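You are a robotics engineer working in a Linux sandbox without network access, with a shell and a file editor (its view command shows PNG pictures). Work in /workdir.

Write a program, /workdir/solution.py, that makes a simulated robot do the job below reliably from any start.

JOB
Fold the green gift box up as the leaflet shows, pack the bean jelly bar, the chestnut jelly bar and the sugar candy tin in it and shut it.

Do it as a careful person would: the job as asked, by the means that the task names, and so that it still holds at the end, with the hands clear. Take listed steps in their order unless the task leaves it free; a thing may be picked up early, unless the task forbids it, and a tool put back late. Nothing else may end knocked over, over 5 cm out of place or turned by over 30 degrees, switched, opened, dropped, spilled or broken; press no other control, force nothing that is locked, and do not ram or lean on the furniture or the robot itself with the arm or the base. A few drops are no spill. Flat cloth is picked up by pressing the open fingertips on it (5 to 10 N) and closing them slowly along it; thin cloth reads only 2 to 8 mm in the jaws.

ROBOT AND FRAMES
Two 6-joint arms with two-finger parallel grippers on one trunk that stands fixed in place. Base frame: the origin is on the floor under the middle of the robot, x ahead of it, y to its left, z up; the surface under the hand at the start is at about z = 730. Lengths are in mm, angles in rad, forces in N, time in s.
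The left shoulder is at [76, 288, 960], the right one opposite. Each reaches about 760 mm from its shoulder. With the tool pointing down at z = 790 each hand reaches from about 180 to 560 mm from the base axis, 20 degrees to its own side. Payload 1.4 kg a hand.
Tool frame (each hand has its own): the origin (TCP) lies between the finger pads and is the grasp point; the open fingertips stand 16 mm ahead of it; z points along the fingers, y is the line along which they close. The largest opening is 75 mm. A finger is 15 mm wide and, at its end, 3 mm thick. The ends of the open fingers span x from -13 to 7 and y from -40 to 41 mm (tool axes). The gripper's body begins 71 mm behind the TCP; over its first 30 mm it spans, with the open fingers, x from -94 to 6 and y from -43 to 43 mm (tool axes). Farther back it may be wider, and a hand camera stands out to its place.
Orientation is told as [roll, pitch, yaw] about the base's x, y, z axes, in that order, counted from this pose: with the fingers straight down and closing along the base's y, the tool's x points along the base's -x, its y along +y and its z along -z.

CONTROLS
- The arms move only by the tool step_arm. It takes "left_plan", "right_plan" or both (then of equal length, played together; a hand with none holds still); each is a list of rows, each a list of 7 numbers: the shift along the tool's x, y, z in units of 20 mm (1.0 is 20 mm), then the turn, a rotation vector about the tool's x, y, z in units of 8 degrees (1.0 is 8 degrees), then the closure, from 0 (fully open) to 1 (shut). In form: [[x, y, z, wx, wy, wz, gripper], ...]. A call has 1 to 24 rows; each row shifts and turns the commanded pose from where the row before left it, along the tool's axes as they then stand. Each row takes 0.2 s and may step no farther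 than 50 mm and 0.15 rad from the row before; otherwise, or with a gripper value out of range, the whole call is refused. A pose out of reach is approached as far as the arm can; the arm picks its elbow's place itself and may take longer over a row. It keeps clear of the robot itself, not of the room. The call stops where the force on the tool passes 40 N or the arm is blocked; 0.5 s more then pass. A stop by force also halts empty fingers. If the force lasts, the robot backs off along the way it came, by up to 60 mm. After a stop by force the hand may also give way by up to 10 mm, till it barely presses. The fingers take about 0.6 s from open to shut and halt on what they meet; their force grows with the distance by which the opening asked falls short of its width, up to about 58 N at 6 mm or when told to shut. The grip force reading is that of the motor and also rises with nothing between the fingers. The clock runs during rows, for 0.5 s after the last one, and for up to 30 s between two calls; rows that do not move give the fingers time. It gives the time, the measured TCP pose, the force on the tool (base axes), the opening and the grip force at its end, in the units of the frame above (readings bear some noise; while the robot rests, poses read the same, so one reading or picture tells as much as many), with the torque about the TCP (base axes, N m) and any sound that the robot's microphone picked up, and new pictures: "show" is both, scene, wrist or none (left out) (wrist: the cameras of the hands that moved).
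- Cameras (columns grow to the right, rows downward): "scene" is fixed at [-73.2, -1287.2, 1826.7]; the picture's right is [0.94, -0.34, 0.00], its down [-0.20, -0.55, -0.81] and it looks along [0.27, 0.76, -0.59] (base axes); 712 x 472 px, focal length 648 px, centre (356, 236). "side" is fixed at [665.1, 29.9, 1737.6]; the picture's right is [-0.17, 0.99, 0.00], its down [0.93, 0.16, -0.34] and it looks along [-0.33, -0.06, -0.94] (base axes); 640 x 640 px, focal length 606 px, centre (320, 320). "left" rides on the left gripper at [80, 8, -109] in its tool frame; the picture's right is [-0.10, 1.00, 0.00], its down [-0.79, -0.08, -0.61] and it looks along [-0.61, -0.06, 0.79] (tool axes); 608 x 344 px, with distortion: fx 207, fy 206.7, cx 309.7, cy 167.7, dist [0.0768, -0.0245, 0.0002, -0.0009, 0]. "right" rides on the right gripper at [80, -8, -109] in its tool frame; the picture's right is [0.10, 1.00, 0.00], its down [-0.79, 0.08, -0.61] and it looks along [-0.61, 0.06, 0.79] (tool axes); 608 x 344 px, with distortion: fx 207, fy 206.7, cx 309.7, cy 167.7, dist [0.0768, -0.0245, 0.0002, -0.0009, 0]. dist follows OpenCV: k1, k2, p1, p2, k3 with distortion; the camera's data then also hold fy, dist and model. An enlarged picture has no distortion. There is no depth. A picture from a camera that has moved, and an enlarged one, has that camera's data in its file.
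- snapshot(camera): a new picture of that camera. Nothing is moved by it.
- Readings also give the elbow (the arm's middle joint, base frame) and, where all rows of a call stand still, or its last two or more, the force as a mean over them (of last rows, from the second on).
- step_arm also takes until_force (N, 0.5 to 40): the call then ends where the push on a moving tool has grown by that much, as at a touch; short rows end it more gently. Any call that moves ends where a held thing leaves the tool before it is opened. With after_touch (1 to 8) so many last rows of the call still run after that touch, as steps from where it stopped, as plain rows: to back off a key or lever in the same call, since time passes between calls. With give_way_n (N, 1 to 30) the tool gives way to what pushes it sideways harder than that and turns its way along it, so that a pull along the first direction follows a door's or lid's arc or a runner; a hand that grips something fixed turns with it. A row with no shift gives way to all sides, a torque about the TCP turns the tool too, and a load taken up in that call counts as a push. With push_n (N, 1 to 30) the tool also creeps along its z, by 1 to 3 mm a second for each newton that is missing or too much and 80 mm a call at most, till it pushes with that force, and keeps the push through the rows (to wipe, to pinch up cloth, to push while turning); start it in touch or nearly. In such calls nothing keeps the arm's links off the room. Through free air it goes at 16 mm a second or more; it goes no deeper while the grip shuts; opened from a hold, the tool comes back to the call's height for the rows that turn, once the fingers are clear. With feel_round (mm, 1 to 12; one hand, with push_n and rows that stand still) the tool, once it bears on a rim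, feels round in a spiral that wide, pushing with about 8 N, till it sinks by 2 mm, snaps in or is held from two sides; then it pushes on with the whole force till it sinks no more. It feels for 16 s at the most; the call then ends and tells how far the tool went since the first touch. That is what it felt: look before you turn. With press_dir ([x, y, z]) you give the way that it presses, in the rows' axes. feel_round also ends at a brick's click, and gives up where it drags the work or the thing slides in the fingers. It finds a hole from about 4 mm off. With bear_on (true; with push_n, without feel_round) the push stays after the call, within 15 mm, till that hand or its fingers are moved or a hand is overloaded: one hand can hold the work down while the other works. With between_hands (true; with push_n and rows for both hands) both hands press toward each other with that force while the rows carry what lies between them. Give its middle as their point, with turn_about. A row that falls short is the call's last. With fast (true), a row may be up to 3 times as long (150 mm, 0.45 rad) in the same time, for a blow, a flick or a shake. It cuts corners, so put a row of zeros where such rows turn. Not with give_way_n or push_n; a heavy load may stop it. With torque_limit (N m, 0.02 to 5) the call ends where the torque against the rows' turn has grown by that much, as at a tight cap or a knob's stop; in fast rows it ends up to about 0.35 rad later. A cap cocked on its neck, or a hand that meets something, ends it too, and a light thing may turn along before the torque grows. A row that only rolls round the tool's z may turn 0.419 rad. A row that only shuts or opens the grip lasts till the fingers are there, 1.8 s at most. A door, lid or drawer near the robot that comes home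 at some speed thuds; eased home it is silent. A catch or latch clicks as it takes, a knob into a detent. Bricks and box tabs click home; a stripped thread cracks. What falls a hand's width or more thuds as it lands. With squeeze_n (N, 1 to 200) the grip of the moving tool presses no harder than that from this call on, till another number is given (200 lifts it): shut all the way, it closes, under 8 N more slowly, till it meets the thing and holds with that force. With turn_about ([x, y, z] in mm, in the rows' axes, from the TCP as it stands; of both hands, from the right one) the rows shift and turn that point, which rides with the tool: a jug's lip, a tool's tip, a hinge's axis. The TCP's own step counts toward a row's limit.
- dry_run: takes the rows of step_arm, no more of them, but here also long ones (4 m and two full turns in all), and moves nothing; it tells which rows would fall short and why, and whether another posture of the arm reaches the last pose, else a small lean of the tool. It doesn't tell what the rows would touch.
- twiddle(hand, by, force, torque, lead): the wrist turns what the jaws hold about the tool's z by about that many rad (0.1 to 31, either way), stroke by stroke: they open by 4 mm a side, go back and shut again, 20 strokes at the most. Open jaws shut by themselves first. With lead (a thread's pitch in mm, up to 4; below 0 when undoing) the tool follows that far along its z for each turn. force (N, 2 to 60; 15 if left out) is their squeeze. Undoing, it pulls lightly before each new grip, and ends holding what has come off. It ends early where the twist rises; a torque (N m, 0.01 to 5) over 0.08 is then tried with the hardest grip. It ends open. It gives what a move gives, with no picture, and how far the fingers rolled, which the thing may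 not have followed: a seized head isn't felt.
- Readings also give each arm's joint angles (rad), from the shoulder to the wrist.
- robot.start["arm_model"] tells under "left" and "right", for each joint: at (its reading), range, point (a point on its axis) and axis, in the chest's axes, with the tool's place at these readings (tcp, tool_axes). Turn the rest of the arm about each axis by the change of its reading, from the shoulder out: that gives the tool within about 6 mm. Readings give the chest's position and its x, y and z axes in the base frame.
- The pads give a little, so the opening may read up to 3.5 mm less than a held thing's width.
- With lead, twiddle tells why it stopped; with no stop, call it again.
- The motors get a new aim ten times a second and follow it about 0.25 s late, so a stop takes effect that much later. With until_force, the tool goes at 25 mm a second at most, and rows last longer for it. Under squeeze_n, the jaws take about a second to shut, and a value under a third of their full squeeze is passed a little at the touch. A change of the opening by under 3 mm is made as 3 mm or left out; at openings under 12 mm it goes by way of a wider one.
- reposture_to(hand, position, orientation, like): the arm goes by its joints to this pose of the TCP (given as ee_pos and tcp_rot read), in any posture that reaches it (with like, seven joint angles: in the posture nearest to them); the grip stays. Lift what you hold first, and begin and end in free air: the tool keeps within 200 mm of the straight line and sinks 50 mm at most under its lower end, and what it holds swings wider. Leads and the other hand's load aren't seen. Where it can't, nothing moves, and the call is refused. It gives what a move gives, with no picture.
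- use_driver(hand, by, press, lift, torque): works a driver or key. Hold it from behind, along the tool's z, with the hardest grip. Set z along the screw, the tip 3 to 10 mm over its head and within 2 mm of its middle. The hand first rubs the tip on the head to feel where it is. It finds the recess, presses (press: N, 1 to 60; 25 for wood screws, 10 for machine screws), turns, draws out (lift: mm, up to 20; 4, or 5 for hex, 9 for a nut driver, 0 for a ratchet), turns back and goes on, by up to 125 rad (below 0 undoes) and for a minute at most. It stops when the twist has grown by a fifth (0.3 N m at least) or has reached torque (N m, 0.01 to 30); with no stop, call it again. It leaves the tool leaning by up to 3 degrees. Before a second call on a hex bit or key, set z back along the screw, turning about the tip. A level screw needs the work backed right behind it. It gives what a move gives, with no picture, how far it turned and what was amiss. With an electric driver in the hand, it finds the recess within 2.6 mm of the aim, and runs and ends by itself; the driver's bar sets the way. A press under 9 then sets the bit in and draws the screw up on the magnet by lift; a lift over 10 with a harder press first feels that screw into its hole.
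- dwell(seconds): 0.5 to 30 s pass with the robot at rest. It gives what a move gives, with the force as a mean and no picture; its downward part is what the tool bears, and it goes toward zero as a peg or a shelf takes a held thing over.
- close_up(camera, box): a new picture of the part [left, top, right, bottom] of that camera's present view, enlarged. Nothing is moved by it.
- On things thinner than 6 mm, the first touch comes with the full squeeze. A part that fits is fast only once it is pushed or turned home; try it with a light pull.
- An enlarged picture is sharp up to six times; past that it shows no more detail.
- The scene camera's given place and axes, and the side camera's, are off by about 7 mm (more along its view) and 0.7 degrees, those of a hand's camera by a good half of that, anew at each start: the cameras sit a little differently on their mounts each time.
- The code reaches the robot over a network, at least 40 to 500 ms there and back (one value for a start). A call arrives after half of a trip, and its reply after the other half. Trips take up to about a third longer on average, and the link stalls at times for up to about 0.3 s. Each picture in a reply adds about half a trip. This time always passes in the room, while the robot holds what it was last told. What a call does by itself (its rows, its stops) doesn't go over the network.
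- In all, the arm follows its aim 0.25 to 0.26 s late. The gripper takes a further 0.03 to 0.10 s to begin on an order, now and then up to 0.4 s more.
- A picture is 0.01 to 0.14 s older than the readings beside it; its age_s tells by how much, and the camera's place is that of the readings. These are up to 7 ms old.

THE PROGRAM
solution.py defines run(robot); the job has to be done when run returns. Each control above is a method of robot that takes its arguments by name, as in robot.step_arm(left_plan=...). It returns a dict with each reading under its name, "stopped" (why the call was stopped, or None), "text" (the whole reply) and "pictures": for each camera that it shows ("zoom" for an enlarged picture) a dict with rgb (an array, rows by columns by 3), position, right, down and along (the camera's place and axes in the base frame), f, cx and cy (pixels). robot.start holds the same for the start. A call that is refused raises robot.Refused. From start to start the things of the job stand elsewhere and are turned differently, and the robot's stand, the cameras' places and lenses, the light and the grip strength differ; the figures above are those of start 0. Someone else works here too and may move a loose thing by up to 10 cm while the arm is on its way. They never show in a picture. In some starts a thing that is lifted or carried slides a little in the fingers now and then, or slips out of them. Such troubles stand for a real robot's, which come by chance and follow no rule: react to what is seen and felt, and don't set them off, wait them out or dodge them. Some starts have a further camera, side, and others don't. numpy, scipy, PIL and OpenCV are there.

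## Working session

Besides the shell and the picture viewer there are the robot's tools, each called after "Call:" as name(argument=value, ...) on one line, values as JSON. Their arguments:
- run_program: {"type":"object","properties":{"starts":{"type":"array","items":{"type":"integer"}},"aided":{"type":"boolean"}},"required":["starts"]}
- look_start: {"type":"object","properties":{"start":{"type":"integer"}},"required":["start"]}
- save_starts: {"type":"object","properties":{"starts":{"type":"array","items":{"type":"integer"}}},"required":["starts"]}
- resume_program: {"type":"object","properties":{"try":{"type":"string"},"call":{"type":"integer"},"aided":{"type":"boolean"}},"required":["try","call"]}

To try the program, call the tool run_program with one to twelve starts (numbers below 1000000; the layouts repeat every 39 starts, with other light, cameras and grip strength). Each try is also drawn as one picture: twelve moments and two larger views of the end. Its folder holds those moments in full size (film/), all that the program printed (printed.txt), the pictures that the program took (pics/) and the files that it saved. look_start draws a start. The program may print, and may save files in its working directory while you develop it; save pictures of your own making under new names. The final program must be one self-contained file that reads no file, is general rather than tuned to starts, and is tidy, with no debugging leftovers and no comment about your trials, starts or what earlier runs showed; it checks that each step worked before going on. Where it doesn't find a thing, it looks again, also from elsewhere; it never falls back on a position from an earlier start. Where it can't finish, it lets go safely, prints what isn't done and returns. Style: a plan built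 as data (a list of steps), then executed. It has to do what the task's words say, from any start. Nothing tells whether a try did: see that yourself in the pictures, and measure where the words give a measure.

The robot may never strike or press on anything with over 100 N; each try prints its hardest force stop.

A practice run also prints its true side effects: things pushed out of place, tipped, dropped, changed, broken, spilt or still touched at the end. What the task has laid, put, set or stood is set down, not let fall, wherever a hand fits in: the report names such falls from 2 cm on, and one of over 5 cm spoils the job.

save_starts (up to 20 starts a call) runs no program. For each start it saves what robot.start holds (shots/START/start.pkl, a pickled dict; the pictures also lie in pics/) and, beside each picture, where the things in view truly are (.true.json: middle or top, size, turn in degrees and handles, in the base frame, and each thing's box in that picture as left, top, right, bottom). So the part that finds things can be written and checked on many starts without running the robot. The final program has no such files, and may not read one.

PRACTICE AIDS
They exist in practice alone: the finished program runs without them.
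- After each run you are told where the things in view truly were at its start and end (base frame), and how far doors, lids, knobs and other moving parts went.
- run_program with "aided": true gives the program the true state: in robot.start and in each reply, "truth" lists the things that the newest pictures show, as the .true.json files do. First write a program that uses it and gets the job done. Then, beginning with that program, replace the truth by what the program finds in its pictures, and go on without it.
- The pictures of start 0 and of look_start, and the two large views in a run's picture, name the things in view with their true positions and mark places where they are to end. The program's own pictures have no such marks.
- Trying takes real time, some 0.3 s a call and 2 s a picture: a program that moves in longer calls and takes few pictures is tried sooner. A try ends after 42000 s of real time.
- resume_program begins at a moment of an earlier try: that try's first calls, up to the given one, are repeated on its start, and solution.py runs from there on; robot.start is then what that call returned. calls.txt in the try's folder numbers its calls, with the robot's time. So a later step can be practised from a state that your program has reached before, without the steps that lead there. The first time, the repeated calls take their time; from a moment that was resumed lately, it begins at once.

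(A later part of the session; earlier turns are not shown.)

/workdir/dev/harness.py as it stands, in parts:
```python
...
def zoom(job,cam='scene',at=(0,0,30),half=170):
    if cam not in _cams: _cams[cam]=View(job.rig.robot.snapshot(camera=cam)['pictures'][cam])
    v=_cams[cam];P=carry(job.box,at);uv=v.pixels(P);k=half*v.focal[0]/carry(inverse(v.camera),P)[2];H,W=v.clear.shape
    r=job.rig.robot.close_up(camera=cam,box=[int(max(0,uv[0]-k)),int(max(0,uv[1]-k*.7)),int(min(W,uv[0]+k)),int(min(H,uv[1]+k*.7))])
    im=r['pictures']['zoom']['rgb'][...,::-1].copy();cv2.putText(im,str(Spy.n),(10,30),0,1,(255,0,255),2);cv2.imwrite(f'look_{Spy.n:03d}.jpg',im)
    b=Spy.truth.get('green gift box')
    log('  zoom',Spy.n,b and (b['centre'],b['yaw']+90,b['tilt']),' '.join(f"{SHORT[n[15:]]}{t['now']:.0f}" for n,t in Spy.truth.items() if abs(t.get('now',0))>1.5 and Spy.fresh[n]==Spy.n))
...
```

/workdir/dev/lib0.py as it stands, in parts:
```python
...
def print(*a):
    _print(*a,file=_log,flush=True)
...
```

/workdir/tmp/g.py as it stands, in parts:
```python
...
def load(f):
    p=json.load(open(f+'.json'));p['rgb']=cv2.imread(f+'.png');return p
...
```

```bash
cd /workdir; cat src/d_vision.py
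```

```text
# ---------------------------------------------------------------- seeing the blank

class View:
    """A picture freed of distortion, with its camera's frame and the part of it that shows the room."""

    def __init__(self, picture):
        rgb = picture["rgb"]
        self.focal = vec(picture["f"], picture.get("fy") or picture["f"])
        self.centre = vec(picture["cx"], picture["cy"])
        self.camera = camera_frame(picture)
        self.clear = np.ones(rgb.shape[:2], np.float32)
        if picture.get("dist") is not None:
            K = np.vstack([np.c_[np.diag(self.focal), self.centre], [0, 0, 1]])
            maps = cv2.initUndistortRectifyMap(K, vec(*picture["dist"]), None, K, rgb.shape[1::-1], cv2.CV_32FC1)
            rgb, self.clear = (cv2.remap(image, *maps, cv2.INTER_LINEAR) for image in (rgb, self.clear))
        self.clear = cv2.erode(self.clear, np.ones((5, 5), np.uint8), borderValue=0)
        self.rgb = cv2.GaussianBlur(rgb.astype(np.float32), (0, 0), 0.7)
        self.excess = self.rgb[..., 1] - self.rgb[..., 0]
        self.green = self.excess / (self.rgb[..., 1] + self.rgb[..., 0] + 12)
        self.doubt = vec(0.7, 0.7, 0.7, 0.003, 0.003, 0.003)

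    def project(self, points):
        return points[..., :2] / np.maximum(points[..., 2:], 5) * self.focal + self.centre

    def pixels(self, points):
        return self.project(carry(inverse(self.camera), points))

    def rays(self, pixels):
        return np.c_[(pixels - self.centre) / self.focal, np.ones(len(pixels))]

    def hide(self, piece, margin):
        """Mask a convex thing, given by its corners in the base frame."""
        points = carry(inverse(self.camera), piece)
        if points[:, 2].max() > 5:
            hull = cv2.convexHull(self.project(points).astype(np.int32))
            cv2.fillConvexPoly(self.clear, hull, 0)
            cv2.polylines(self.clear, [hull], True, 0, 2 * margin)


def sample(image, pixels):
    grid = pixels.astype(np.float32).reshape(len(pixels), -1, 2)
    values = cv2.remap(image, grid[..., 0], grid[..., 1], cv2.INTER_LINEAR)
    return values.reshape(pixels.shape[:-1] + image.shape[2:])


def card_depth(frames, rays):
    """The depth of the nearest green face along each ray; frames are in camera axes."""
    depth = np.full(len(rays), np.inf)
    for name, T in frames.items():
        eye, directions = inverse(T)[:3, 3], rays @ T[:3, :3]
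        reach = ((CARD if eye[2] > CARD / 2 else 0) - eye[2]) / (directions[:, 2] + 1e-12)
        hit = (reach > 0) & inside(PANELS[name][3], eye[:2] + reach[:, None] * directions[:, :2])
        depth = np.where(hit, np.minimum(depth, reach), depth)
    return depth


Edges = namedtuple("Edges", "panel point normal offset found")


def match_edges(view, camera, frames, reach, chosen=slice(None)):
    """For each cut edge that should show, how many pixels off it the green ends."""
    frames = {name: inverse(camera) @ T for name, T in frames.items()}
    panel = EDGE_PANEL[chosen]
    stack = np.array([frames[name] for name in NAMES])[panel]
    R, origin = stack[:, :3, :3], stack[:, :3, 3]
    upper = -(R[:, :, 2] * origin).sum(1) > CARD / 2
    point = np.einsum("nij,nj->ni", R, np.c_[EDGE_PLACE[chosen], upper * CARD]) + origin
    outward = np.einsum("nij,nj->ni", R[:, :, :2], EDGE_NORMAL[chosen])
    facing = R[:, :, 2] * np.where(upper, 1, -1)[:, None]
    pixel = view.project(point)
    normal = unit((view.project(point + np.cross(outward, facing)) - pixel)[:, ::-1] * (1, -1) + 1e-9)
    breadth = ((view.project(point + outward) - pixel) * normal).sum(1)
    normal *= np.sign(breadth)[:, None]
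    rim = ((view.project(point - CARD * facing) - pixel) * normal).sum(1)
    beyond = card_depth(frames, view.rays(pixel + 3.5 * normal))
    shows = ((point[:, 2] > 20) & (np.abs(breadth) > 0.15)
             & (np.minimum(sample(view.clear, pixel - 3 * normal), sample(view.clear, pixel + 3 * normal)) > 0.99)
             & (card_depth(frames, view.rays(pixel)) > point[:, 2] - 1)
             & (np.isinf(beyond) | (rim > 1.5) & (beyond > point[:, 2] + 8)))
    steps = np.arange(-reach - 2, reach + 2.1, 0.5)
    line = pixel[:, None] + steps[:, None] * normal[:, None]
    excess, green, clear = (sample(image, line) for image in (view.excess, view.green, view.clear))
    drop = excess[:, 2:-6] - excess[:, 6:-2]
    ends = ((green[:, :-8] > 0.13) & (np.minimum(green[:, 6:-2], green[:, 8:]) < 0.65 * green[:, :-8])
            & (drop > 3) & (np.minimum(clear[:, :-8], clear[:, 8:]) > 0.99))
    ends = ends[:, 1:-1] & (drop[:, 1:-1] >= np.maximum(drop[:, :-2], drop[:, 2:]))
    steps = steps[5:-5]
    rows, best = np.arange(len(ends)), np.where(ends, np.abs(steps), np.inf).argmin(1)
    a, b, c = (drop[rows, best + k] for k in range(3))
    offset = steps[best] + 0.25 * (a - c) / np.minimum(a - 2 * b + c, -1e-6)
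    return Edges(*(values[shows] for values in (panel, point, normal, offset, ends[rows, best])))


CARRIED_BY = np.array([[crease in lineage(name) for crease in CREASES] for name in NAMES])
Fit = namedtuple("Fit", "box folds cameras weights hits misses")


def fit_blank(views, box, folds, box_doubt, fold_doubt, reaches):
    """Fit the box's place, its folds and small camera errors to the edges in the views."""
    doubt = np.concatenate([box_doubt, np.radians(fold_doubt)] + [view.doubt for view in views])
    change = np.zeros(len(doubt))

    def state():
        moved = frame(box[:3, 3] + change[:3], turn(change[3:6]) @ box[:3, :3])
        bent = {name: folds[name] + np.degrees(d) for name, d in zip(CREASES, change[6:20])}
        return moved, bent, [view.camera @ frame(d[:3], turn(d[3:]))
                             for view, d in zip(views, change[20:].reshape(-1, 6))]

    for reach in reaches:
        moved, bent, cameras = state()
        frames = panel_frames(moved, bent)
        pivots = np.array([carry(frames[name], PANELS[name][1]) for name in CREASES])
        axes = np.array([frames[name][:3, :3] @ PANELS[name][2] for name in CREASES])
        matches = [match_edges(view, camera, frames, reach) for view, camera in zip(views, cameras)]
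        blocks = []
        for k, (view, camera, edges) in enumerate(zip(views, cameras, matches)):
            point = edges.point[edges.found]
            slope = edges.normal[edges.found] * view.focal / point[:, 2:]
            slope = np.c_[slope, -(slope * point[:, :2]).sum(1) / point[:, 2]]
            place, pull = carry(camera, point), slope @ camera[:3, :3].T
            block = np.zeros((len(point), len(change)))
            block[:, :6] = np.c_[pull, np.cross(place - moved[:3, 3], pull)]
            block[:, 6:20] = ((np.cross(axes, place[:, None] - pivots) * pull[:, None]).sum(2)
                              * CARRIED_BY[edges.panel[edges.found]])
            block[:, 20 + 6 * k:26 + 6 * k] = -np.c_[slope, np.cross(point, slope)]
            blocks.append(block)
        J, offset = np.vstack(blocks), np.concatenate([edges.offset[edges.found] for edges in matches])
        step, scale = np.zeros(len(change)), max(0.5, reach / 5)
        for spread in (4 * scale, 2 * scale, scale, scale):
            weight = 0.1 / (spread ** 2 + (offset - J @ step) ** 2)
            weights = J.T @ (J * weight[:, None])
            step = np.linalg.solve(weights + np.diag(doubt ** -2), J.T @ (weight * offset) - change / doubt ** 2)
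        change += step
    panel = np.concatenate([edges.panel for edges in matches])
    close = np.concatenate([edges.found & (np.abs(edges.offset) < 1.2) for edges in matches])
    hits, misses = (np.bincount(panel[which], minlength=len(NAMES)) for which in (close, ~close))
    return Fit(*state(), weights, hits, misses)


def scan_fold(views, box, folds, crease, angles):
    """The angle of one crease at which the edges that it carries agree best with the views."""
    chosen = CARRIED_BY[EDGE_PANEL, CREASES.index(crease)]
    scores = []
    for angle in angles:
        frames = panel_frames(box, {**folds, crease: angle})
        matches = [match_edges(view, view.camera, frames, 4, chosen) for view in views]
        scores.append(sum(np.where(m.found, 1 - np.abs(m.offset) / 3, -0.5).sum() for m in matches))
    return float(angles[int(np.argmax(scores))])


# ---------------------------------------------------------------- calibration

FINGER_BACK = [(11, 3.9), (5, 4.8), (-2, 6.2), (-10, 7.7), (-20, 11.7), (-30, 16.0), (-40, 20.3), (-48, 23.5)]


def finger_marks(arm, views):
    """Rays to the outline of the open fingers, with the tool points and directions that they measure."""
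    image = np.mean([view.rgb[..., 1] + view.excess for view in views], 0)
    marks = [(vec(6, s * (JAWS / 2 + thick), z), vec(0, s, 0)) for s in (-1, 1) for z, thick in FINGER_BACK]
    marks += [(vec(5, s * (JAWS / 2 + 1.5), 17.3), vec(0, 0, 1)) for s in (-1, 1)]
    steps, found = np.arange(-7, 7, 0.1), []
    for point, direction in marks:
        line = views[0].project(carry(inverse(arm.mount()), point + steps[:, None] * direction))
        profile = cv2.GaussianBlur(sample(image, line), (1, 0), sigmaX=0.1, sigmaY=4).ravel()
        found.append((point, line[5 + np.argmax(profile[10:] - profile[:-10])], direction))
    return found


def calibrate(arms, sightings, box, marks):
    """Find both arms' errors and the box's place from camera poses measured against the flat blank."""
    doubt = np.r_[np.radians([1, 0.7, 0.8, 4, 2.5, 2.5]), 20, 8, 8, 4, 4, 4, np.radians([0.3] * 3)]
    doubt = np.r_[doubt, doubt, 100, 100, 1]

    def placed(x):
        return frame(box[:3, 3] + (x[30], x[31], 0), turn([0, 0, x[32]]) @ box[:3, :3])

    def residuals(x):
        errors = dict(zip(HANDS, (x[:15], x[15:30])))
        parts = []
        for view, relative, root in sightings:
            arm, e = arms[view.hand], errors[view.hand]
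            slip = inverse(placed(x) @ relative) @ arm.tool(view.joints, e) @ arm.mount(e)
            parts.append(root @ np.r_[slip[:3, 3], rotvec(slip[:3, :3])])
        for view, found in marks:
            to_camera = inverse(arms[view.hand].mount(errors[view.hand]))
            point, pixel, direction = (np.array(column) for column in zip(*found))
            along = np.where(direction[:, 2:] > 0, (0, 1, 0), (0, 0, -1) + 0.35 * direction)
            seen = view.project(carry(to_camera, point))
            normal = unit((view.project(carry(to_camera, point + along)) - seen)[:, ::-1] * (1, -1))
            parts.append(((pixel - seen) * normal).sum(1) / 0.4)
        return np.concatenate(parts + [x / doubt])

    start = np.r_[arms["left"].errors, arms["right"].errors, 0, 0, 0]
    result = least_squares(residuals, start, x_scale=doubt, loss="soft_l1", f_scale=2, max_nfev=30)
    arms["left"].errors, arms["right"].errors = result.x[:15], result.x[15:30]
    misfit = np.linalg.norm(result.fun[:6 * len(sightings)].reshape(-1, 6), axis=1)
    return placed(result.x), misfit


# ---------------------------------------------------------------- the table from above

CELL = 4.0
MAP_X, MAP_Y = np.meshgrid(np.arange(40, 1000, CELL), np.arange(-620, 800, CELL), indexing="ij")
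FLAT = dict.fromkeys(CREASES, 0.0)
FIXED = np.full(20, 1e-5)


def from_above(view, image, height):
    """An image of the view laid out on a level plane over the table."""
    points = carry(inverse(view.camera), np.dstack([MAP_X, MAP_Y, np.full_like(MAP_X, TABLE + height)]))
    return sample(image, np.where(points[..., 2:] > 20, view.project(points), -9))


def search_blank(view, folds=FLAT):
    """The likeliest places of the blank, folded like that, in one view, best first."""
    seen = from_above(view, np.where(view.green > 0.13, 1, -1).astype(np.float32) * view.clear, CARD)
    if seen.max() <= 0:
        return []
    sight = vec(np.median(MAP_X[seen > 0]), np.median(MAP_Y[seen > 0]), TABLE) - view.camera[:3, 3]
    outlines = [carry(T, np.pad(PANELS[name][3], ((0, 0), (0, 1)))) for name, T in panel_frames(frame(), folds).items()]
    half, places = 66, []
    seen = np.pad(seen, half)
    for yaw in range(0, 360, 6):
        shape = np.zeros((2 * half + 1,) * 2, np.float32)
        for points in outlines:
            outline = ((points @ rz(yaw).T)[:, :2] - points[:, 2:] * sight[:2] / sight[2]) / CELL + half
            cv2.fillPoly(shape, [np.round(outline[:, ::-1]).astype(np.int32)], 1)
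        scores = cv2.matchTemplate(seen, 2 * shape - cv2.dilate(shape, np.ones((11, 11))), cv2.TM_CCORR)
        cell = np.unravel_index(scores.argmax(), scores.shape)
        places.append((scores[cell], frame((MAP_X[cell], MAP_Y[cell], TABLE), rz(yaw))))
    peaks = [place for k, place in enumerate(places) if place[0] >= max(places[k - 1][0], places[k - 59][0])]
    return [box for _, box in sorted(peaks, key=lambda place: -place[0])[:3]]


def sight_blank(view, boxes):
    """The camera's pose against the flat blank and that pose's weight, or None where no guess fits."""
    view.doubt = vec(20, 20, 20, 0.08, 0.08, 0.08)
    reaches = (30, 24, 20, 16, 12, 8, 6, 4, 3, 3)
    fit = max((fit_blank([view], box, FLAT, FIXED[:6], FIXED[6:], reaches) for box in boxes),
              key=lambda fit: fit.hits.sum() - fit.misses.sum())
    if fit.hits.sum() < max(70, 4 * fit.misses.sum()):
        return None
    spread = np.linalg.inv(fit.weights[20:, 20:] + np.diag(view.doubt ** -2)) + np.diag([0.4 ** 2] * 3 + [0.002 ** 2] * 3)
    return view, inverse(fit.box) @ fit.cameras[0], np.linalg.cholesky(np.linalg.inv(spread)).T


def trusted(fit):
    return fit.hits.sum() > max(40, 1.8 * fit.misses.sum())


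def track_blank(views, box, folds, loose):
    """Fit the blank where it was, else near there, else wherever the first view shows its shape."""
    def attempt(box, wide):
        bent = dict(folds)
        if wide:
            box = fit_blank(views, box, bent, vec(30, 30, 0.1, 1e-3, 1e-3, 0.3), np.ones(len(CREASES)), (30, 24, 18, 12, 8, 5)).box
        for crease, (low, high) in loose.items():
            bent[crease] = scan_fold(views, box, bent, crease, np.arange(low, high + 1, 4))
        return fit_blank(views, box, bent, vec(6, 6, 0.5, 0.004, 0.004, 0.06), np.full(len(CREASES), 4.0), (10, 7, 5, 3, 3))

    fits = [attempt(level(box), False)]
    if fits[0].hits.sum() < 4 * fits[0].misses.sum():
        fits.append(attempt(level(box), True))
    if not any(map(trusted, fits)):
        fits += [attempt(guess, True) for guess in search_blank(views[0], folds)]
    return max(fits, key=lambda fit: fit.hits.sum() - fit.misses.sum())
```

```bash
cd /workdir; cat dev/harness.py dev/mock.py dev/clear.py dev/x4.py dev/x8.py
```

```text
# ---- dev harness
import pickle, base64, time
np.set_printoptions(precision=1,suppress=True,linewidth=200)
_log=open('log.txt','w')
def log(*a): print(*a,file=_log,flush=True)
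SHORT={'left side':'LS','right side':'RS','left front ear':'LFE','right front ear':'RFE','left back ear':'LBE','right back ear':'RBE','front wall':'FW','wall top':'WT','inner wall':'IW','back wall':'BW','lid':'LID','lid flap':'FLAP','left lid wing':'LW','right lid wing':'RW'}
STD=('t:','stops so far','left_','right_','left joints','right joints','chest','truth','picture','Picture')
class Spy:
    n=0;truth={};fresh={}
    def __init__(s,r): s._r=r;s.start=r.start;s.Refused=r.Refused
    def __getattr__(s,k):
        def f(**kw):
            r=getattr(s._r,k)(**kw)
            if k!='dry_run': Spy.n+=1
            if k not in('snapshot','close_up'):
                for l in r['text'].split('\n'):
                    if not l.startswith(STD): log('   !!',Spy.n,l[:250])
            for t in r.get('truth') or []: Spy.truth[t['name']]=t;Spy.fresh[t['name']]=Spy.n
            return r
        return f
def show(job,views,fit):
    ims=[]
    fr=panel_frames(fit.box,fit.folds)
    for v,c in zip(views,fit.cameras):
        im=cv2.resize(np.clip(v.rgb*1.25,0,255).astype(np.uint8),None,fx=2,fy=2,interpolation=cv2.INTER_CUBIC);e=match_edges(v,c,fr,3)
        for q,o in zip(v.project(e.point),e.found&(abs(e.offset)<1.2)): cv2.circle(im,tuple(np.round(q*2+.5).astype(int)),1,(255,255,0) if o else (255,0,0),-1)
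        cv2.putText(im,str(Spy.n),(210,30),0,1,(255,0,255),2);ims.append(im[:560,200:1016])
    cv2.imwrite(f'look_{Spy.n:03d}.jpg',np.hstack(ims)[...,::-1])
    tr=lambda n:Spy.truth['green gift box '+n]['now'] if Spy.fresh.get('green gift box '+n,-9)>=Spy.n-len(views) else None
    b=Spy.truth.get('green gift box')
    log(f'  look {Spy.n} hit {fit.hits.sum()}/{fit.misses.sum()} box',fit.box[:3,3],np.degrees(rotvec(fit.box[:3,:3])),b and (b['centre'],b['yaw']+90,b['tilt']),' '.join(f"{SHORT[n]}{a:.0f}"+(f"({tr(n):.0f})" if tr(n) is not None else '') for n,a in fit.folds.items() if abs(a)>2.5 or abs(tr(n) or 0)>2.5))
def where(job,h,tag=''):
    r=job.rig;a=r.aims[h];I=inverse(job.box)
    log('  ',tag,Spy.n,h,'at',carry(I,carry(r.tool(h),a.point)),'aim',carry(I,a.place),'F',I[:3,:3]@r.reply[h+'_contact_force'],'gap',r.gap(h))
def ck(job,name):
    robot,job.rig.robot=job.rig.robot,None
    rig=dict(job.rig.__dict__);job.rig.robot=robot
    rig['arms']={h:dict(a.__dict__) for h,a in rig['arms'].items()};rig['aims']={h:tuple(a) for h,a in rig['aims'].items()};rig['reply']={k:v for k,v in rig['reply'].items() if k not in('pictures','truth')};rig.pop('robot')
    pickle.dump((Spy.n,rig,{k:v for k,v in job.__dict__.items() if k not in('rig','views')}),open(f'ck_{name}.pkl','wb'));log('== ck',name,Spy.n,'t',job.rig.reply['t'])
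def begin(robot):
    if not CK: return Job(Spy(robot))
    import zlib
    Spy.n,rig,d=pickle.loads(zlib.decompress(base64.b64decode(CK)))
    sp=Spy(robot);sp.start=dict(rig['reply'],pictures={h:dict(position=[0,0,0],right=[1,0,0],down=[0,1,0],along=[0,0,1]) for h in HANDS})
    job=Job(sp);job.__dict__.update(d)
    for h,a in rig.pop('arms').items(): job.rig.arms[h].__dict__.update(a)
    rig['aims']={h:Aim(*a) for h,a in rig['aims'].items()};job.rig.__dict__.update(rig)
    if type(robot).__name__=='Mock': robot.attach(job)
    return job
_cams={}
def zoom(job,cam='scene',at=(0,0,30),half=170):
    if cam not in _cams: _cams[cam]=View(job.rig.robot.snapshot(camera=cam)['pictures'][cam])
    v=_cams[cam];P=carry(job.box,at);uv=v.pixels(P);k=half*v.focal[0]/carry(inverse(v.camera),P)[2];H,W=v.clear.shape
    r=job.rig.robot.close_up(camera=cam,box=[int(max(0,uv[0]-k)),int(max(0,uv[1]-k*.7)),int(min(W,uv[0]+k)),int(min(H,uv[1]+k*.7))])
    im=r['pictures']['zoom']['rgb'][...,::-1].copy();cv2.putText(im,str(Spy.n),(10,30),0,1,(255,0,255),2);cv2.imwrite(f'look_{Spy.n:03d}.jpg',im)
    b=Spy.truth.get('green gift box')
    log('  zoom',Spy.n,b and (b['centre'],b['yaw']+90,b['tilt']),' '.join(f"{SHORT[n[15:]]}{t['now']:.0f}" for n,t in Spy.truth.items() if abs(t.get('now',0))>1.5 and Spy.fresh[n]==Spy.n))
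def peek(job,cam,at,half=14):
    """close-up by a hand camera of a bench point"""
    rig=job.rig;T=rig.tool(cam)@rig.arms[cam].mount();p=carry(inverse(T),carry(job.bench,at));n=p[:2]/p[2];r2=n@n
    uv=n*(1+.0768*r2-.0245*r2*r2)*207+(309.7,167.7);k=max(half*207/p[2],16)
    r=rig.robot.close_up(camera=cam,box=[int(max(0,uv[0]-k*1.45)),int(max(0,uv[1]-k)),int(min(608,uv[0]+k*1.45)),int(min(344,uv[1]+k))])
    im=r['pictures']['zoom']['rgb'][...,::-1].copy();im=(255*(im/255.)**.6).astype(np.uint8);cv2.putText(im,str(Spy.n),(10,30),0,1,(255,0,255),2);cv2.imwrite(f'look_{Spy.n:03d}.jpg',im)
ang=lambda n:Spy.truth['green gift box '+n]['now']
# offline kinematic check of solution.py (needs a checkpoint)
import os,sys
os.makedirs('/workdir/tmp/mock',exist_ok=True);os.chdir('/workdir/tmp/mock')
exec(open('/workdir/solution.py').read())
from scipy.spatial import cKDTree,ConvexHull
def cloud(gap):
    out=[]
    for p in hand_pieces(gap)+[corners((68,95),(-14,14),(-128,-98)),corners((-20,70),(-5,5),(-150,-125))]:
        t=np.linspace(0,1,6)[:,None,None,None];out.append((p[:,None]*t+p[None]*(1-t)).reshape(-1,3))
    return np.unique(np.round(np.vstack(out)/4)*4,axis=0)
CL={g:cloud(g) for g in range(0,76,15)}
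class Mock:
    class Refused(Exception): pass
    start={}
    def attach(s,job): s.job=job;s.cmd={h:a.command.copy() for h,a in job.rig.arms.items()};s.g={h:job.rig.aims[h].gap for h in HANDS};s.t=job.rig.reply['t'];s.prev=dict(job.rig.aims)
    def rep(s):
        r=dict(t=s.t,text='t:',stopped=None)
        for h in HANDS:
            a=s.job.rig.aims[h];T=forward(h,s.job.rig.arms[h].motors(tool_frame(a)))
            r.update({h+'_ee_pos':T[:3,3],h+'_tcp_rot':Rotation.from_matrix(T[:3,:3]@DOWN).as_euler('xyz'),h+'_grip_width':s.g[h],h+'_contact_force':-a.force,h+'_joint angles':[0]*7})
        return r
    def step_arm(s,**kw):
        for h in HANDS:
            for row in kw.get(h+'_plan',[]): s.g[h]=75*(1-row[6])
            if h+'_plan' in kw: n=len(kw[h+'_plan']);assert n<=24
        s.t+=.2*n+.7;msg={}
        for t in (.33,.66,1):
            C={}
            for h in HANDS:
                a=TR[h][min(len(TR[h])-1,int(t*len(TR[h])))] if h+'_plan' in kw else s.job.rig.aims[h]
                T=tool_frame(a);q=np.degrees(backward(h,T));C[h]=carry(T,CL[int(round(a.gap/15))*15])
                if s.job.rig.arms[h].room(T)<0: msg[h+'q']=(round(s.job.rig.arms[h].room(T)),q.round())
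                if a.force.any():
                    qq=s.job.rig.arms[h].motors(T,a.force,a.point)
                    if np.degrees(np.minimum(qq-JOINT_LOW,JOINT_HIGH-qq)).min()<-3: msg[h+'fq']=np.degrees(qq).round()
                body=C[h][CL[int(round(a.gap/15))*15][:,2]<-30]
                if body[:,2].min()<742: msg[h+'table']=round(body[:,2].min()-730)
            d=cKDTree(C['left']).query(C['right'])[0].min()
            if d<20: msg['hands']=round(d)
        if msg: print('call',Spy.n+1,msg)
        return s.rep()
    def snapshot(s,**k): return s.rep()
    def dwell(s,seconds): s.t+=seconds;return s.rep()
    def reposture_to(s,**kw): return s.rep()
TR={};_rows=Rig.rows
def rows(self,hand,targets): TR[hand]=targets;return _rows(self,hand,targets)
Rig.rows=rows
def _look(self,hands,*a,**k): Spy.n+=len(hands);return True
Job.look=_look
def zoom(*a,**k): Spy.n+=1
peek=zoom
import collections;Spy.truth=collections.defaultdict(lambda:collections.defaultdict(int))
m=Mock();run(m);print('mock ok t=%.0f'%m.t)
import glob
for f in sorted(glob.glob('/workdir/src/[a-y]_*.py')): exec(open(f).read())
from scipy.spatial import cKDTree
np.set_printoptions(precision=0,suppress=True,linewidth=200)
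def cloud(gap):
    out=[]
    for p in hand_pieces(gap)+[corners((68,95),(-14,14),(-128,-98)),corners((-20,70),(-5,5),(-150,-125))]:
        t=np.linspace(0,1,8)[:,None,None,None];out.append((p[:,None]*t+p[None]*(1-t)).reshape(-1,3))
    return np.unique(np.round(np.vstack(out)/3)*3,axis=0)
CL={g:cloud(g) for g in range(0,76,15)}
def C(a): return carry(tool_frame(a),CL[int(round(a.gap/15))*15])
def dist(A,b): 
    t=cKDTree(C(b));return [int(t.query(C(a))[0].min()) for a in A]
job=Job.__new__(Job);job.box=on_table(370,80,-90)
def run(robot):
    job=begin(robot);rig=job.rig
    job.park(*HANDS)
    goal=on_table(370,80,-90)
    for it in range(4):
        poses=between(level(job.box),goal)
        if np.linalg.norm((job.box-goal)[:2,3])<12 and abs(wrap(yaw_of(job.box)+90))<5: break
        job.slide(poses[len(poses)//2] if abs(wrap(yaw_of(job.box)+90))>80 else goal)
        job.travel(**{h:sided(h,WORLD,(400,120,150),0,(10,15),JAWS) for h in HANDS})
        job.look(HANDS)
    ck(job,'placed')
    for name,d in (('left side',1),('right side',-1)):
        arc=job.swing('left',(81.5*d,40,1.5),(d,0),-90,(0,3))
        job.travel(left=raised(arc(0,49,70),30))
        job.pin('right',*(((-55,-30),(0,-46),-10) if d>0 else ((-18,-30),(0,-52),0)));where(job,'right','pin')
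        job.look(['left'])
        job.lift_edge('left',arc,41.2)
        job.look(['left'],{name:(0,40)})
        job.push('left',[arc(40,41.2,65,4,2),arc(70,41.2,50,1,2)],25);where(job,'left','70')
        job.push('left',[arc(80,30,40,0,2),arc(105,30,30,0,3),arc(135,30,25,0,4)],40);where(job,'left','over')
        job.look(['left'],{name:(100,150)});rig.wait(8);where(job,'left','over')
        job.push('left',[arc(110,30,25,0,1),arc(70,30,40)],40)
        job.move(left=[raised(rig.aims['left'],75)])
        job.look(['left'],{name:(0,100)})
        job.unpin('right')
    zoom(job)
    ck(job,'sides')
def stroke(job,hand,name,hinge,outward,yaw,L,t0,t1,r,S,N=20,hold=0,F=5):
    rig=job.rig;out=vec(*outward,0);f=np.sign(rz(yaw)[:,1]@out);hinge=vec(*hinge,0);res=[]
    def tell(t):
        a=rig.aims[hand];I=inverse(job.bench);T=I@rig.tool(hand);tip=carry(T,TIP+(0,-f*rig.gap(hand)/2,0))-hinge
        res.append('%s: A%.0f g%.0f/%.0f D%.0f t%.1f f%.0f'%(t,ang(name),rig.gap(hand),2*abs(a.point[1]),-tip@out,np.degrees(np.arcsin(T[:3,2]@out)),rig.reply.get(hand+'_grip_force',0)))
    e=L*np.cos(np.radians(t0))+(2 if t0<6 else 5);D=75-e;depth=min(L*np.sin(np.radians(t0)),L-r)
    def inner(tilt,gap,cmd,push,dx=0,dz=0,F=0): return job.at(hinge+(dx-D)*out+(CARD+dz)*UP,yaw,-tilt*out[:2],gap,-push*UP-F*out,-f)._replace(gap=float(np.clip(cmd,0,75)))
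    def geo(th):
        c,s=np.cos(np.radians(th)),np.sin(np.radians(th))
        P=lambda q:complex(D+q*c+1.5*s,q*s-1.5-1.5*c)
        E=P(L);tilt=np.degrees(np.angle(E)-np.arcsin(min(1,depth/abs(E))))
        if th-90>tilt: return np.degrees(np.angle(P(L-depth))),abs(P(L-depth))
        return tilt,np.sqrt(abs(E)**2-depth**2)
    tilt,g=geo(t0);first=tilt-1.1
    job.travel(60,**{hand:inner(first,75,75,0,4,8)})
    job.move(20,**{hand:[inner(first,75,75,0,4,.5),inner(first,75,75,0,0,-.5),inner(first,75,75,N)]});tell('down')
    W=dict(squeeze_n=S,show='wrist')
    if not hold:
        rig.aims[hand]=rig.aims[hand]._replace(gap=0)
        job.move(40,W,**{hand:[inner(t,g,0,N,F=F*min(1,(t-first+.2)/.8)) for t in np.arange(first,tilt+1.6,.2 if t0<6 else .5)]});tell('bite')
    else: job.move(40,W,**{hand:[inner(tilt,g,g-1,N)]});tell('bite')
    ths=np.linspace(t0+3,t1,int((t1-t0)/(1.6 if t0<6 else 3.5)))
    for part in np.array_split(ths,4):
        job.move(40,dict(show='wrist'),**{hand:[inner(*geo(th),geo(th)[1]-1 if hold else 0,N,F=F) for th in part]});tell('%.0f'%part[-1])
    if hold: rig.wait(hold);zoom(job);tell('held')
    tilt,g=geo(min(t1,105));g=min(75,g+30)
    job.move(40,**{hand:[inner(tilt,g,g,N/2),inner(5,g,g,0),inner(5,g,g,0,0,50)]})
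    log(name,'from %.0f S%d F%d'%(t0,S,F),' | '.join(res))
    job.folds[name]=ang(name);job.look([hand],{name:(60,120)} if hold else None)
def fold(job,hand,name,hinge,outward,yaw,L,over,first):
    for k in range(4):
        t0=max(0,ang(name)) if type(job.rig.robot._r).__name__!='Mock' else (0,13,39)[k]
        if t0>28: return stroke(job,hand,name,hinge,outward,yaw,L,t0,over,22,200,20,6)
        if t0<6 and k>1: return
        S,F=first[k] if t0<6 else (10,5)
        stroke(job,hand,name,hinge,outward,yaw,L,t0,36 if t0<6 else 80,22,S,F=F)
def run(robot):
    job=begin(robot);rig=job.rig
    job.park('right');job.look(['left'])
    fold(job,'left','right side',(-81.5,10),(-1,0),-90,41.2,135,[(7.8,5),(10,5)])
    fold(job,'left','left side',(81.5,10),(1,0),-90,41.2,135,[(10,5),(13,5)])
    job.park('left');ck(job,'sides');job.travel(right=job.at((0,-170,90),0,(0,0),75));job.look(['right'])
    fold(job,'right','right lid wing',(-77,-170),(-1,0),90,33,168,[(10,0),(13,5)])
    fold(job,'right','left lid wing',(77,-170),(1,0),90,33,168,[(7.8,5),(10,5)])
    fold(job,'right','lid flap',(0,-208.7),(0,-1),0,32.6,168,[(12,5),(7.8,6)])
```

View /workdir/start0/pics/000_side.png

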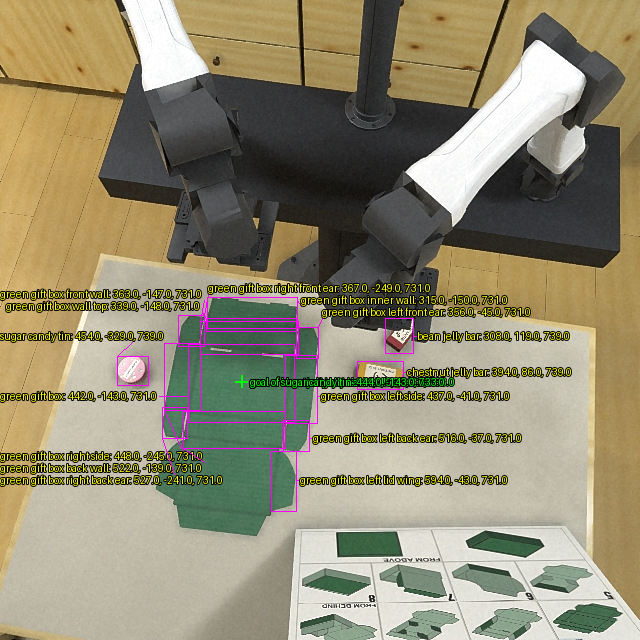

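```bash
cd /workdir; ls runs; ls tmp | head -80; ls runs/001*/ runs/001*/pics | head -40; python3 -c "
import json;d=json.load(open('shots/0/pics/000_side.true.json'));print(json.dumps(d)[:3500])"
```

```text
002_start0
003_start16
004_start16
005_start16
006_start17
007_start17
008_start17
009_start17
010_start17
011_start17
012_start17
013_start17
014_start17
015_start17
016_start12
016_start17
016_start3
017_start15
017_start17
017_start3
017_start6
018_start17
019_start17
020_start17
021_start17
022_start17
023_start17
024_start17
025_start17
026_start17
027_start17
028_start17
029_start17
018_start17
a.png
b.png
cal.pkl
cal1.py
cal2.py
cal3.pkl
cal3.py
cal4.py
cal5.pkl
cal5.py
cal6.py
cal7.py
g.py
k.py
mock
o.py
r1.py
r2.py
t.py
vis0.py
{"time_s": 0.0, "things": [{"name": "green gift box", "centre": [442.0, -143.0, 731.0], "size": [163.0, 118.0, 3.0], "yaw": -87.0, "tilt": 0, "foot_top_z": [730.0, 733.0], "box": [188, 344, 294, 422]}, {"name": "bean jelly bar", "centre": [308.0, 119.0, 739.0], "size": [74.0, 30.0, 18.0], "yaw": 151.0, "tilt": 0, "foot_top_z": [730.0, 748.0], "box": [385, 318, 413, 353]}, {"name": "green gift box inside", "top": [444.0, -143.0, 733.0], "size": [136.0, 81.0], "yaw": -87.0}, {"name": "chestnut jelly bar", "centre": [394.0, 86.0, 739.0], "size": [74.0, 30.0, 18.0], "yaw": -92.0, "tilt": 0, "foot_top_z": [730.0, 748.0], "box": [357, 361, 403, 389]}, {"name": "sugar candy tin", "centre": [454.0, -329.0, 739.0], "size": [47.0, 47.0, 18.0], "yaw": -21.0, "tilt": 0, "foot_top_z": [730.0, 748.0], "box": [117, 356, 148, 385]}, {"name": "green gift box left front ear", "centre": [356.0, -45.0, 731.0], "handles": [[337.0, -55.0, 731.0]], "moves": "turns", "axis": [-0.05, 1.0, 0.0], "pivot": [381.0, -43.0, 731.0], "now": -0.0, "shut_open": [90.0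, 0.0], "box": [296, 327, 318, 358]}, {"name": "green gift box inner wall", "centre": [315.0, -150.0, 731.0], "handles": [[303.0, -150.0, 731.0]], "moves": "turns", "axis": [-0.05, 1.0, 0.0], "pivot": [336.0, -149.0, 731.0], "now": 0.0, "shut_open": [90.0, 0.0], "box": [207, 297, 297, 328]}, {"name": "green gift box wall top", "centre": [339.0, -148.0, 731.0], "moves": "turns", "axis": [-0.05, 1.0, 0.0], "pivot": [343.0, -148.0, 731.0], "now": -0.0, "shut_open": [90.0, 0.0], "box": [206, 318, 296, 331]}, {"name": "green gift box left side", "centre": [437.0, -41.0, 731.0], "moves": "turns", "axis": [1.0, 0.05, 0.0], "pivot": [438.0, -62.0, 731.0], "now": 0.0, "shut_open": [90.0, 0.0], "box": [285, 355, 317, 423]}, {"name": "green gift box front wall", "centre": [363.0, -147.0, 731.0], "moves": "turns", "axis": [-0.05, 1.0, 0.0], "pivot": [383.0, -146.0, 731.0], "now": -0.0, "shut_open": [90.0, 0.0], "box": [200, 321, 298, 354]}, {"name": "green gift box right front ear", "centre": [367.0, -249.0, 731.0], "handles": [[347.0, -246.0, 731.0]], "moves": "turns", "axis": [-0.05, 1.0, 0.0], "pivot": [392.0, -248.0, 731.0], "now": -0.0, "shut_open": [90.0, 0.0], "box": [178, 315, 204, 346]}, {"name": "green gift box left back ear", "centre": [516.0, -37.0, 731.0], "handles": [[534.0, -45.0, 731.0]], "moves": "turns", "axis": [0.05, -1.0, 0.0], "pivot": [493.0, -37.0, 731.0], "now": 0.0, "shut_open": [90.0, 0.0], "box": [283, 420, 309, 451]}, {"name": "green gift box right side", "centre": [448.0, -245.0, 731.0], "moves": "turns", "axis": [-1.0, -0.05, 0.0], "pivot": [447.0, -224.0, 731.0], "now": 0.0, "shut_open": [90.0, 0.0], "box": [164, 343, 200, 410]}, {"name": "green gift box back wall", "centre": [522.0, -139.0, 731.0], "moves": "turns", "axis": [0.05, -1.0, 0.0], "pivot":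 [501.0, -140.0, 731.0], "now": -0.0, "shut_open": [90.0, 0.0], "box": [183, 411, 285, 448]}, {"name": "green gift box left lid wing", "centre": [594.0, -43.0, 731.0], "handles": [[603.0, -32.0, 731.0]], "moves": "turns", "axis": [1.0, 0.05, 0.0], "pivot": [593.0, -58.0, 731.0], "now": 0.0, "shut_open": [90.0, 0.0], "box": [271, 451, 296, 511]}, {"name": "green gift box right back ear", "centre": [527.0, -241.0, 731.0], "handles": [[544.0, -236.0, 731.0]], "moves": "turns", "axis": [0.05, -1.0, 0.0], "pivot": [503.0, -243.0, 731.0], "now": 0.0, "shut_open": [90.0, 0.0], "box": [162, 407, 187, 438]}]}ls: cannot access 'runs/001*/': No such file or directory
ls: cannot access 'runs/001*/pics': No such file or directory
```

```bash
cd /workdir; ls runs/002_start0 runs/002_start0/pics runs/003_start16/pics; ls pics | head
```

```text
runs/002_start0:
calls.txt
film
film.png
pics
printed.txt
solution.py

runs/002_start0/pics:
000_left.json
000_left.png
000_right.json
000_right.png
000_scene.json
000_scene.png
000_side.json
000_side.png
001_zoom.json
001_zoom.png
002_zoom.json
002_zoom.png
003_zoom.json
003_zoom.png
004_zoom.json
004_zoom.png
005_zoom.json
005_zoom.png
006_zoom.json
006_zoom.png
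007_zoom.json
007_zoom.png
008_zoom.json
008_zoom.png
009_zoom.json
009_zoom.png
010_zoom.json
010_zoom.png

runs/003_start16/pics:
000_left.json
000_left.png
000_right.json
000_right.png
000_scene.json
000_scene.png
000_side.json
000_side.png
007_zoom.json
007_zoom.png
008_zoom.json
008_zoom.png
011_zoom.json
011_zoom.png
012_right.json
012_right.png
014_zoom.json
014_zoom.png
015_zoom.json
015_zoom.png
018_zoom.json
018_zoom.png
019_right.json
019_right.png
```

```bash
cd /workdir; python3 - <<'E'
import cv2,glob,numpy as np
fs=sorted(glob.glob('runs/002_start0/pics/*zoom.png'))
ims=[cv2.resize(cv2.imread(f),(300,200)) for f in fs]
cv2.imwrite('tmp/a.png',np.vstack([np.hstack(ims[:5]),np.hstack(ims[5:])]))
E
```

```text
(no output)
```

View /workdir/tmp/a.png

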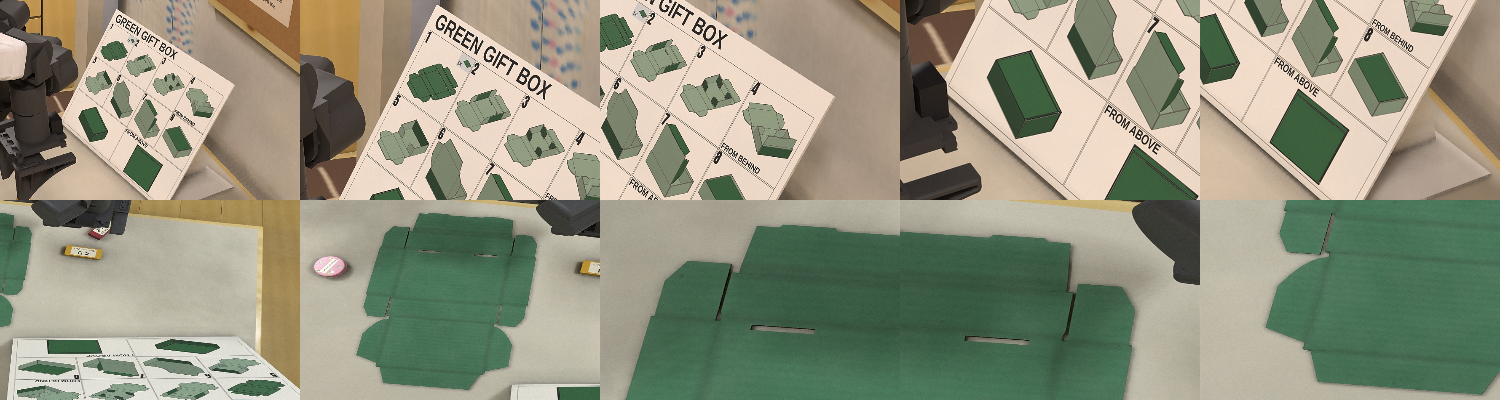

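```bash
cd /workdir; grep -h -i "block\|stopp" runs/0*/log.txt | cut -c1-260 | sort | uniq -c | sort -rn | head -20; echo; cat runs/029_start17/log.txt | cut -c1-330 | head -50; tail -5 runs/029_start17/calls.txt | cut -c1-200
```

```text
      1    !! 162 stopped in row 23 (right hand): the arm was blocked (hand on something outside); the commanded pose is now the measured one
      1    !! 154 stopped in row 14 (right hand): the arm was blocked (hand on something outside); the commanded pose is now the measured one
      1    !! 125 stopped in row 21 (left hand): the arm was blocked; the commanded pose is now the measured one
      1    !! 121 stopped in row 5 (left hand): the force on the tool passed its limit at 40 N (the readings are from after the stop); the commanded pose is now the measured one
      1    !! 120 stopped in row 4 (left hand): the force on the tool passed its limit at 40 N (the readings are from after the stop); the commanded pose is now the measured one
      1    !! 119 stopped in row 4 (left hand): the force on the tool passed its limit at 40 N (the readings are from after the stop); the commanded pose is now the measured one
      1    !! 118 stopped in row 6 (left hand): the force on the tool passed its limit at 85 N (the readings are from after the stop); the commanded pose is now the measured one
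      1    !! 116 stopped in row 8 (left hand): the arm was blocked (hand on something outside); the commanded pose is now the measured one
      1    !! 113 stopped in row 4 (left hand): the force on the tool passed its limit at 40 N (the readings are from after the stop); the commanded pose is now the measured one
      1    !! 112 stopped in row 6 (left hand): the force on the tool passed its limit at 40 N (the readings are from after the stop); the commanded pose is now the measured one
      1    !! 111 stopped in row 3 (left hand): the force on the tool passed its limit at 40 N (the readings are from after the stop); the commanded pose is now the measured one
      1    !! 110 stopped in row 2 (left hand): the force on the tool passed its limit at 40 N (the readings are from after the stop); the commanded pose is now the measured one
      1    !! 109 stopped in row 16 (left hand): the arm was blocked (hand on something outside); the commanded pose is now the measured one
      1    !! 103 stopped in row 8 (left hand): the force on the tool passed its limit at 40 N (the readings are from after the stop); the commanded pose is now the measured one

  look 69 hit 221/5 box [371.9  77.5 730. ] [ -0.    0.  -85.9] ([388.0, 79.0, 732.0], -86.0, 0) 
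right side from 0 S7 F5 down: A0 g75/75 D24 t-1.7 f0 | bite: A3 g66/73 D25 t-0.4 f10 | 11: A10 g65/73 D26 t3.8 f8 | 20: A19 g62/72 D25 t9.4 f12 | 28: A26 g62/71 D27 t13.2 f7 | 36: A10 g41/69 D25 t16.6 f0
  look 78 hit 151/11 box [376.2  77.6 730.2] [  0.   -0.1 -86.1] ([391.0, 79.0, 732.0], -86.0, 0) RS10(10)
right side from 10 S10 F5 down: A10 g75/75 D21 t-1.6 f0 | bite: A13 g62/70 D21 t-0.6 f13 | 27: A27 g58/68 D21 t8.2 f12 | 45: A39 g52/65 D21 t17.8 f8 | 62: A43 g42/60 D18 t28.7 f7 | 80: A48 g37/54 D23 t37.5 f11
  look 87 hit 143/4 box [397.4  76.8 730.1] [ -0.   -0.1 -86.3] ([412.0, 78.0, 732.0], -86.0, 0) LS3(0) RS23(23)
right side from 23 S10 F5 down: A23 g75/75 D24 t-1.5 f0 | bite: A27 g62/70 D25 t-0.3 f7 | 37: A39 g56/68 D22 t6.3 f10 | 51: A50 g50/64 D22 t13.1 f6 | 66: A55 g37/60 D18 t20.5 f8 | 80: A61 g33/54 D18 t28.0 f8
  look 96 hit 139/6 box [414.4  76.9 730.1] [ -0.   -0.  -86.5] ([429.0, 78.0, 732.0], -86.0, 0) LS3(0) RS31(31)
   !! 103 stopped in row 8 (left hand): the force on the tool passed its limit at 40 N (the readings are from after the stop); the commanded pose is now the measured one
  zoom 106 ([495.0, 68.0, 731.0], -84.0, 0) RS52
right side from 31 S200 F5 down: A31 g75/75 D28 t-0.8 f0 | bite: A31 g70/71 D28 t0.3 f0 | 59: A48 g63/63 D33 t13.0 f0 | 84: A67 g53/53 D32 t24.5 f0 | 110: A71 g40/39 D29 t34.6 f7 | 135: A52 g30/0 D64 t29.6 f1 | held: A52 g30/0 D64 t29.6 f1
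  look 108 hit 58/9 box [458.6  82.2 730. ] [  0.   -0.  -84.3] ([473.0, 84.0, 732.0], -84.0, 0) RS84(32)
   !! 109 stopped in row 16 (left hand): the arm was blocked (hand on something outside); the commanded pose is now the measured one
   !! 110 stopped in row 2 (left hand): the force on the tool passed its limit at 40 N (the readings are from after the stop); the commanded pose is now the measured one
   !! 111 stopped in row 3 (left hand): the force on the tool passed its limit at 40 N (the readings are from after the stop); the commanded pose is now the measured one
   !! 112 stopped in row 6 (left hand): the force on the tool passed its limit at 40 N (the readings are from after the stop); the commanded pose is now the measured one
   !! 113 stopped in row 4 (left hand): the force on the tool passed its limit at 40 N (the readings are from after the stop); the commanded pose is now the measured one
left side from 0 S10 F5 down: A0 g75/0 D-11 t12.5 f0 | bite: A0 g70/0 D18 t4.7 f0 | 11: A-0 g57/0 D30 t0.2 f0 | 20: A0 g47/0 D30 t-0.7 f0 | 28: A0 g0/71 D37 t5.6 f41 | 36: A0 g0/69 D38 t9.9 f41
  look 117 hit 116/33 box [467.3  82.5 730.5] [  0.    0.1 -83.9] ([472.0, 86.0, 731.0], -84.0, 0) RS73(32)
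   !! 118 stopped in row 6 (left hand): the force on the tool passed its limit at 85 N (the readings are from after the stop); the commanded pose is now the measured one
   !! 119 stopped in row 4 (left hand): the force on the tool passed its limit at 40 N (the readings are from after the stop); the commanded pose is now the measured one
   !! 120 stopped in row 4 (left hand): the force on the tool passed its limit at 40 N (the readings are from after the stop); the commanded pose is now the measured one
   !! 121 stopped in row 5 (left hand): the force on the tool passed its limit at 40 N (the readings are from after the stop); the commanded pose is now the measured one
   !! 125 stopped in row 21 (left hand): the arm was blocked; the commanded pose is now the measured one
left side from 0 S13 F5 down: A-0 g75/0 D45 t-0.1 f0 | bite: A-0 g63/0 D37 t0.8 f0 | 11: A0 g48/0 D35 t-0.4 f0 | 20: A0 g0/72 D37 t0.5 f3 | 28: A0 g0/71 D40 t4.7 f3 | 36: A0 g0/69 D42 t8.9 f3
  look 126 hit 116/11 box [470.1  75.3 730.3] [ -0.  -0. -85.] ([468.0, 81.0, 731.0], -85.0, 0) LBE3(1) RS70(32)
== ck sides 128 t 299.8
  look 130 hit 155/2 box [454.5  79.8 729.9] [ -0.   0. -85.] ([468.0, 81.0, 731.0], -85.0, 0) LBE3(1) RS70(32)
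right lid wing from 0 S10 F0 down: A0 g75/75 D31 t-0.8 f0 | bite: A4 g70/73 D33 t0.7 f13 | 11: A10 g70/73 D34 t3.4 f10 | 20: A20 g69/72 D34 t7.6 f6 | 28: A28 g66/71 D33 t11.7 f7 | 36: A34 g63/70 D31 t15.0 f8
  look 139 hit 148/33 box [453.9  78.9 730. ] [ -0.    0.  -84.8] ([468.0, 81.0, 732.0], -85.0, 0) RS70(32) RW14(14)
right lid wing from 14 S10 F5 down: A14 g75/75 D29 t-1.0 f0 | bite: A17 g66/70 D32 t-0.2 f14 | 32: A32 g62/68 D31 t6.7 f12 | 50: A49 g55/64 D29 t15.2 f10 | 65: A61 g47/60 D26 t22.2 f8 | 80: A55 g40/54 D52 t20.3 f11
  look 148 hit 26/101 box [512.7   0.4 730. ] [-0. -0. 99.] ([511.0, 91.0, 732.0], -86.0, 0) RS70(32) RW30(30)
   !! 154 stopped in row 14 (right hand): the arm was blocked (hand on something outside); the commanded pose is now the measured one
   !! 155 right hand out of reach, approached as far as the arm can: row 5 (row 5: joint 4 at its end (1 is at the shoulder); short by 12.0 mm and 0.017 rad)
  zoom 157 ([547.0, 102.0, 732.0], -86.0, 0) RS32 RW23
   !! 158 right hand out of reach, approached as far as the arm can: row 4 (row 4: joint 4 at its end (1 is at the shoulder); short by 11.0 mm and 0.052 rad)
right lid wing from 30 S200 F5 down: A29 g75/75 D38 t2.2 f0 | bite: A29 g72/71 D39 t3.0 f0 | 65: A29 g60/62 D42 t16.3 f0 | 101: A29 g46/47 D68 t18.0 f0 | 136: A23 g30/0 D58 t18.2 f0 | 168: A23 g30/0 D72 t15.7 f0 | held: A23 g30/0 D72 t15.7 f0
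  look 159 hit 67/18 box [529.4  99.6 729.9] [  0.    0.1 -85.4] ([547.0, 102.0, 732.0], -86.0, 1) RS70(32) RW92(15)
   !! 161 right hand out of reach, approached as far as the arm can: row 8 (row 8: the arm can't take that pose from this posture; short by 11.0 mm and 0.017 rad)
   !! 162 stopped in row 23 (right hand): the arm was blocked (hand on something outside); the commanded pose is now the measured one
   !! 167 right hand out of reach, approached as far as the arm can: row 17 (row 17: the arm can't take that pose from this posture; short by 4.0 mm and 0.0 rad)
left lid wing from 0 S7 F5 down: A0 g74/0 D69 t13.5 f0 | bite: A0 g5/0 D51 t13.1 f0 | 11: A0 g0/73 D68 t7.4 f23 | 20: A0 g0/72 D68 t8.1 f23 | 28: A0 g0/71 D67 t9.0 f23 | 36: A0 g0/70 D67 t9.9 f22
  look 168 hit 68/26 box [496.1 108.1 730. ] [  0.   -0.  -29.6] ([523.0, 122.0, 732.0], -30.0, 0) RS70(32) RW92(26)
left lid wing from 0 S10 F5 down: A0 g74/75 D218 t-0.6 f0 | bite: A0 g32/73 D197 t-0.9 f11 | 11: A0 g32/73 D198 t-1.0 f11 | 20: A0 g32/72 D198 t-0.6 f11 | 28: A0 g32/71 D197 t0.2 f10 | 36: A0 g32/70 D197 t1.2 f10
  look 177 hit 79/60 box [508.7 128.3 730.1] [  0.   -0.  -29.7] ([537.0, 139.0, 752.0], -29.0, 10) LS4 LFE3 RS67(29) RBE2(-7) RW92(26)
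lid flap from 0 S12 F5 down: A0 g74/75 D159 t-0.7 f0 | bite: A0 g54/73 D153 t-0.8 f7 | 11: A0 g33/73 D149 t-0.8 f9 | 20: A0 g33/72 D149 t1.0 f10 | 28: A0 g33/71 D149 t3.0 f10 | 36: A0 g33/70 D149 t5.1 f10
  look 186 hit 81/58 box [638.7 -68.  730.1] [  -0.    -0.1 -119.7] ([660.0, -81.0, 750.0], 241.0, 9) LS4 LFE3 RS67(28) RBE1(-6) RW92(26)
lid flap from 0 S7 F6 down: A0 g74/75 D157 t-0.4 f0 | bite: A0 g64/73 D156 t-0.9 f6 | 11: A0 g42/73 D153 t-0.9 f8 | 20: A0 g33/72 D153 t0.0 f6 | 28: A0 g33/71 D155 t1.8 f6 | 36: A0 g33/70 D153 t4.5 f6
  look 195 hit 81/64 box [639.5 -65.7 730.1] [  -0.    -0.1 -119.7] ([663.0, -78.0, 751.0], 241.0, 9) LS4 LFE3 RS67(28) RBE1(-6) RW92(26)
191 489.5 s step_arm
192 492.1 s step_arm
193 494.6 s step_arm
194 499.2 s step_arm
195 499.5 s snapshot
```

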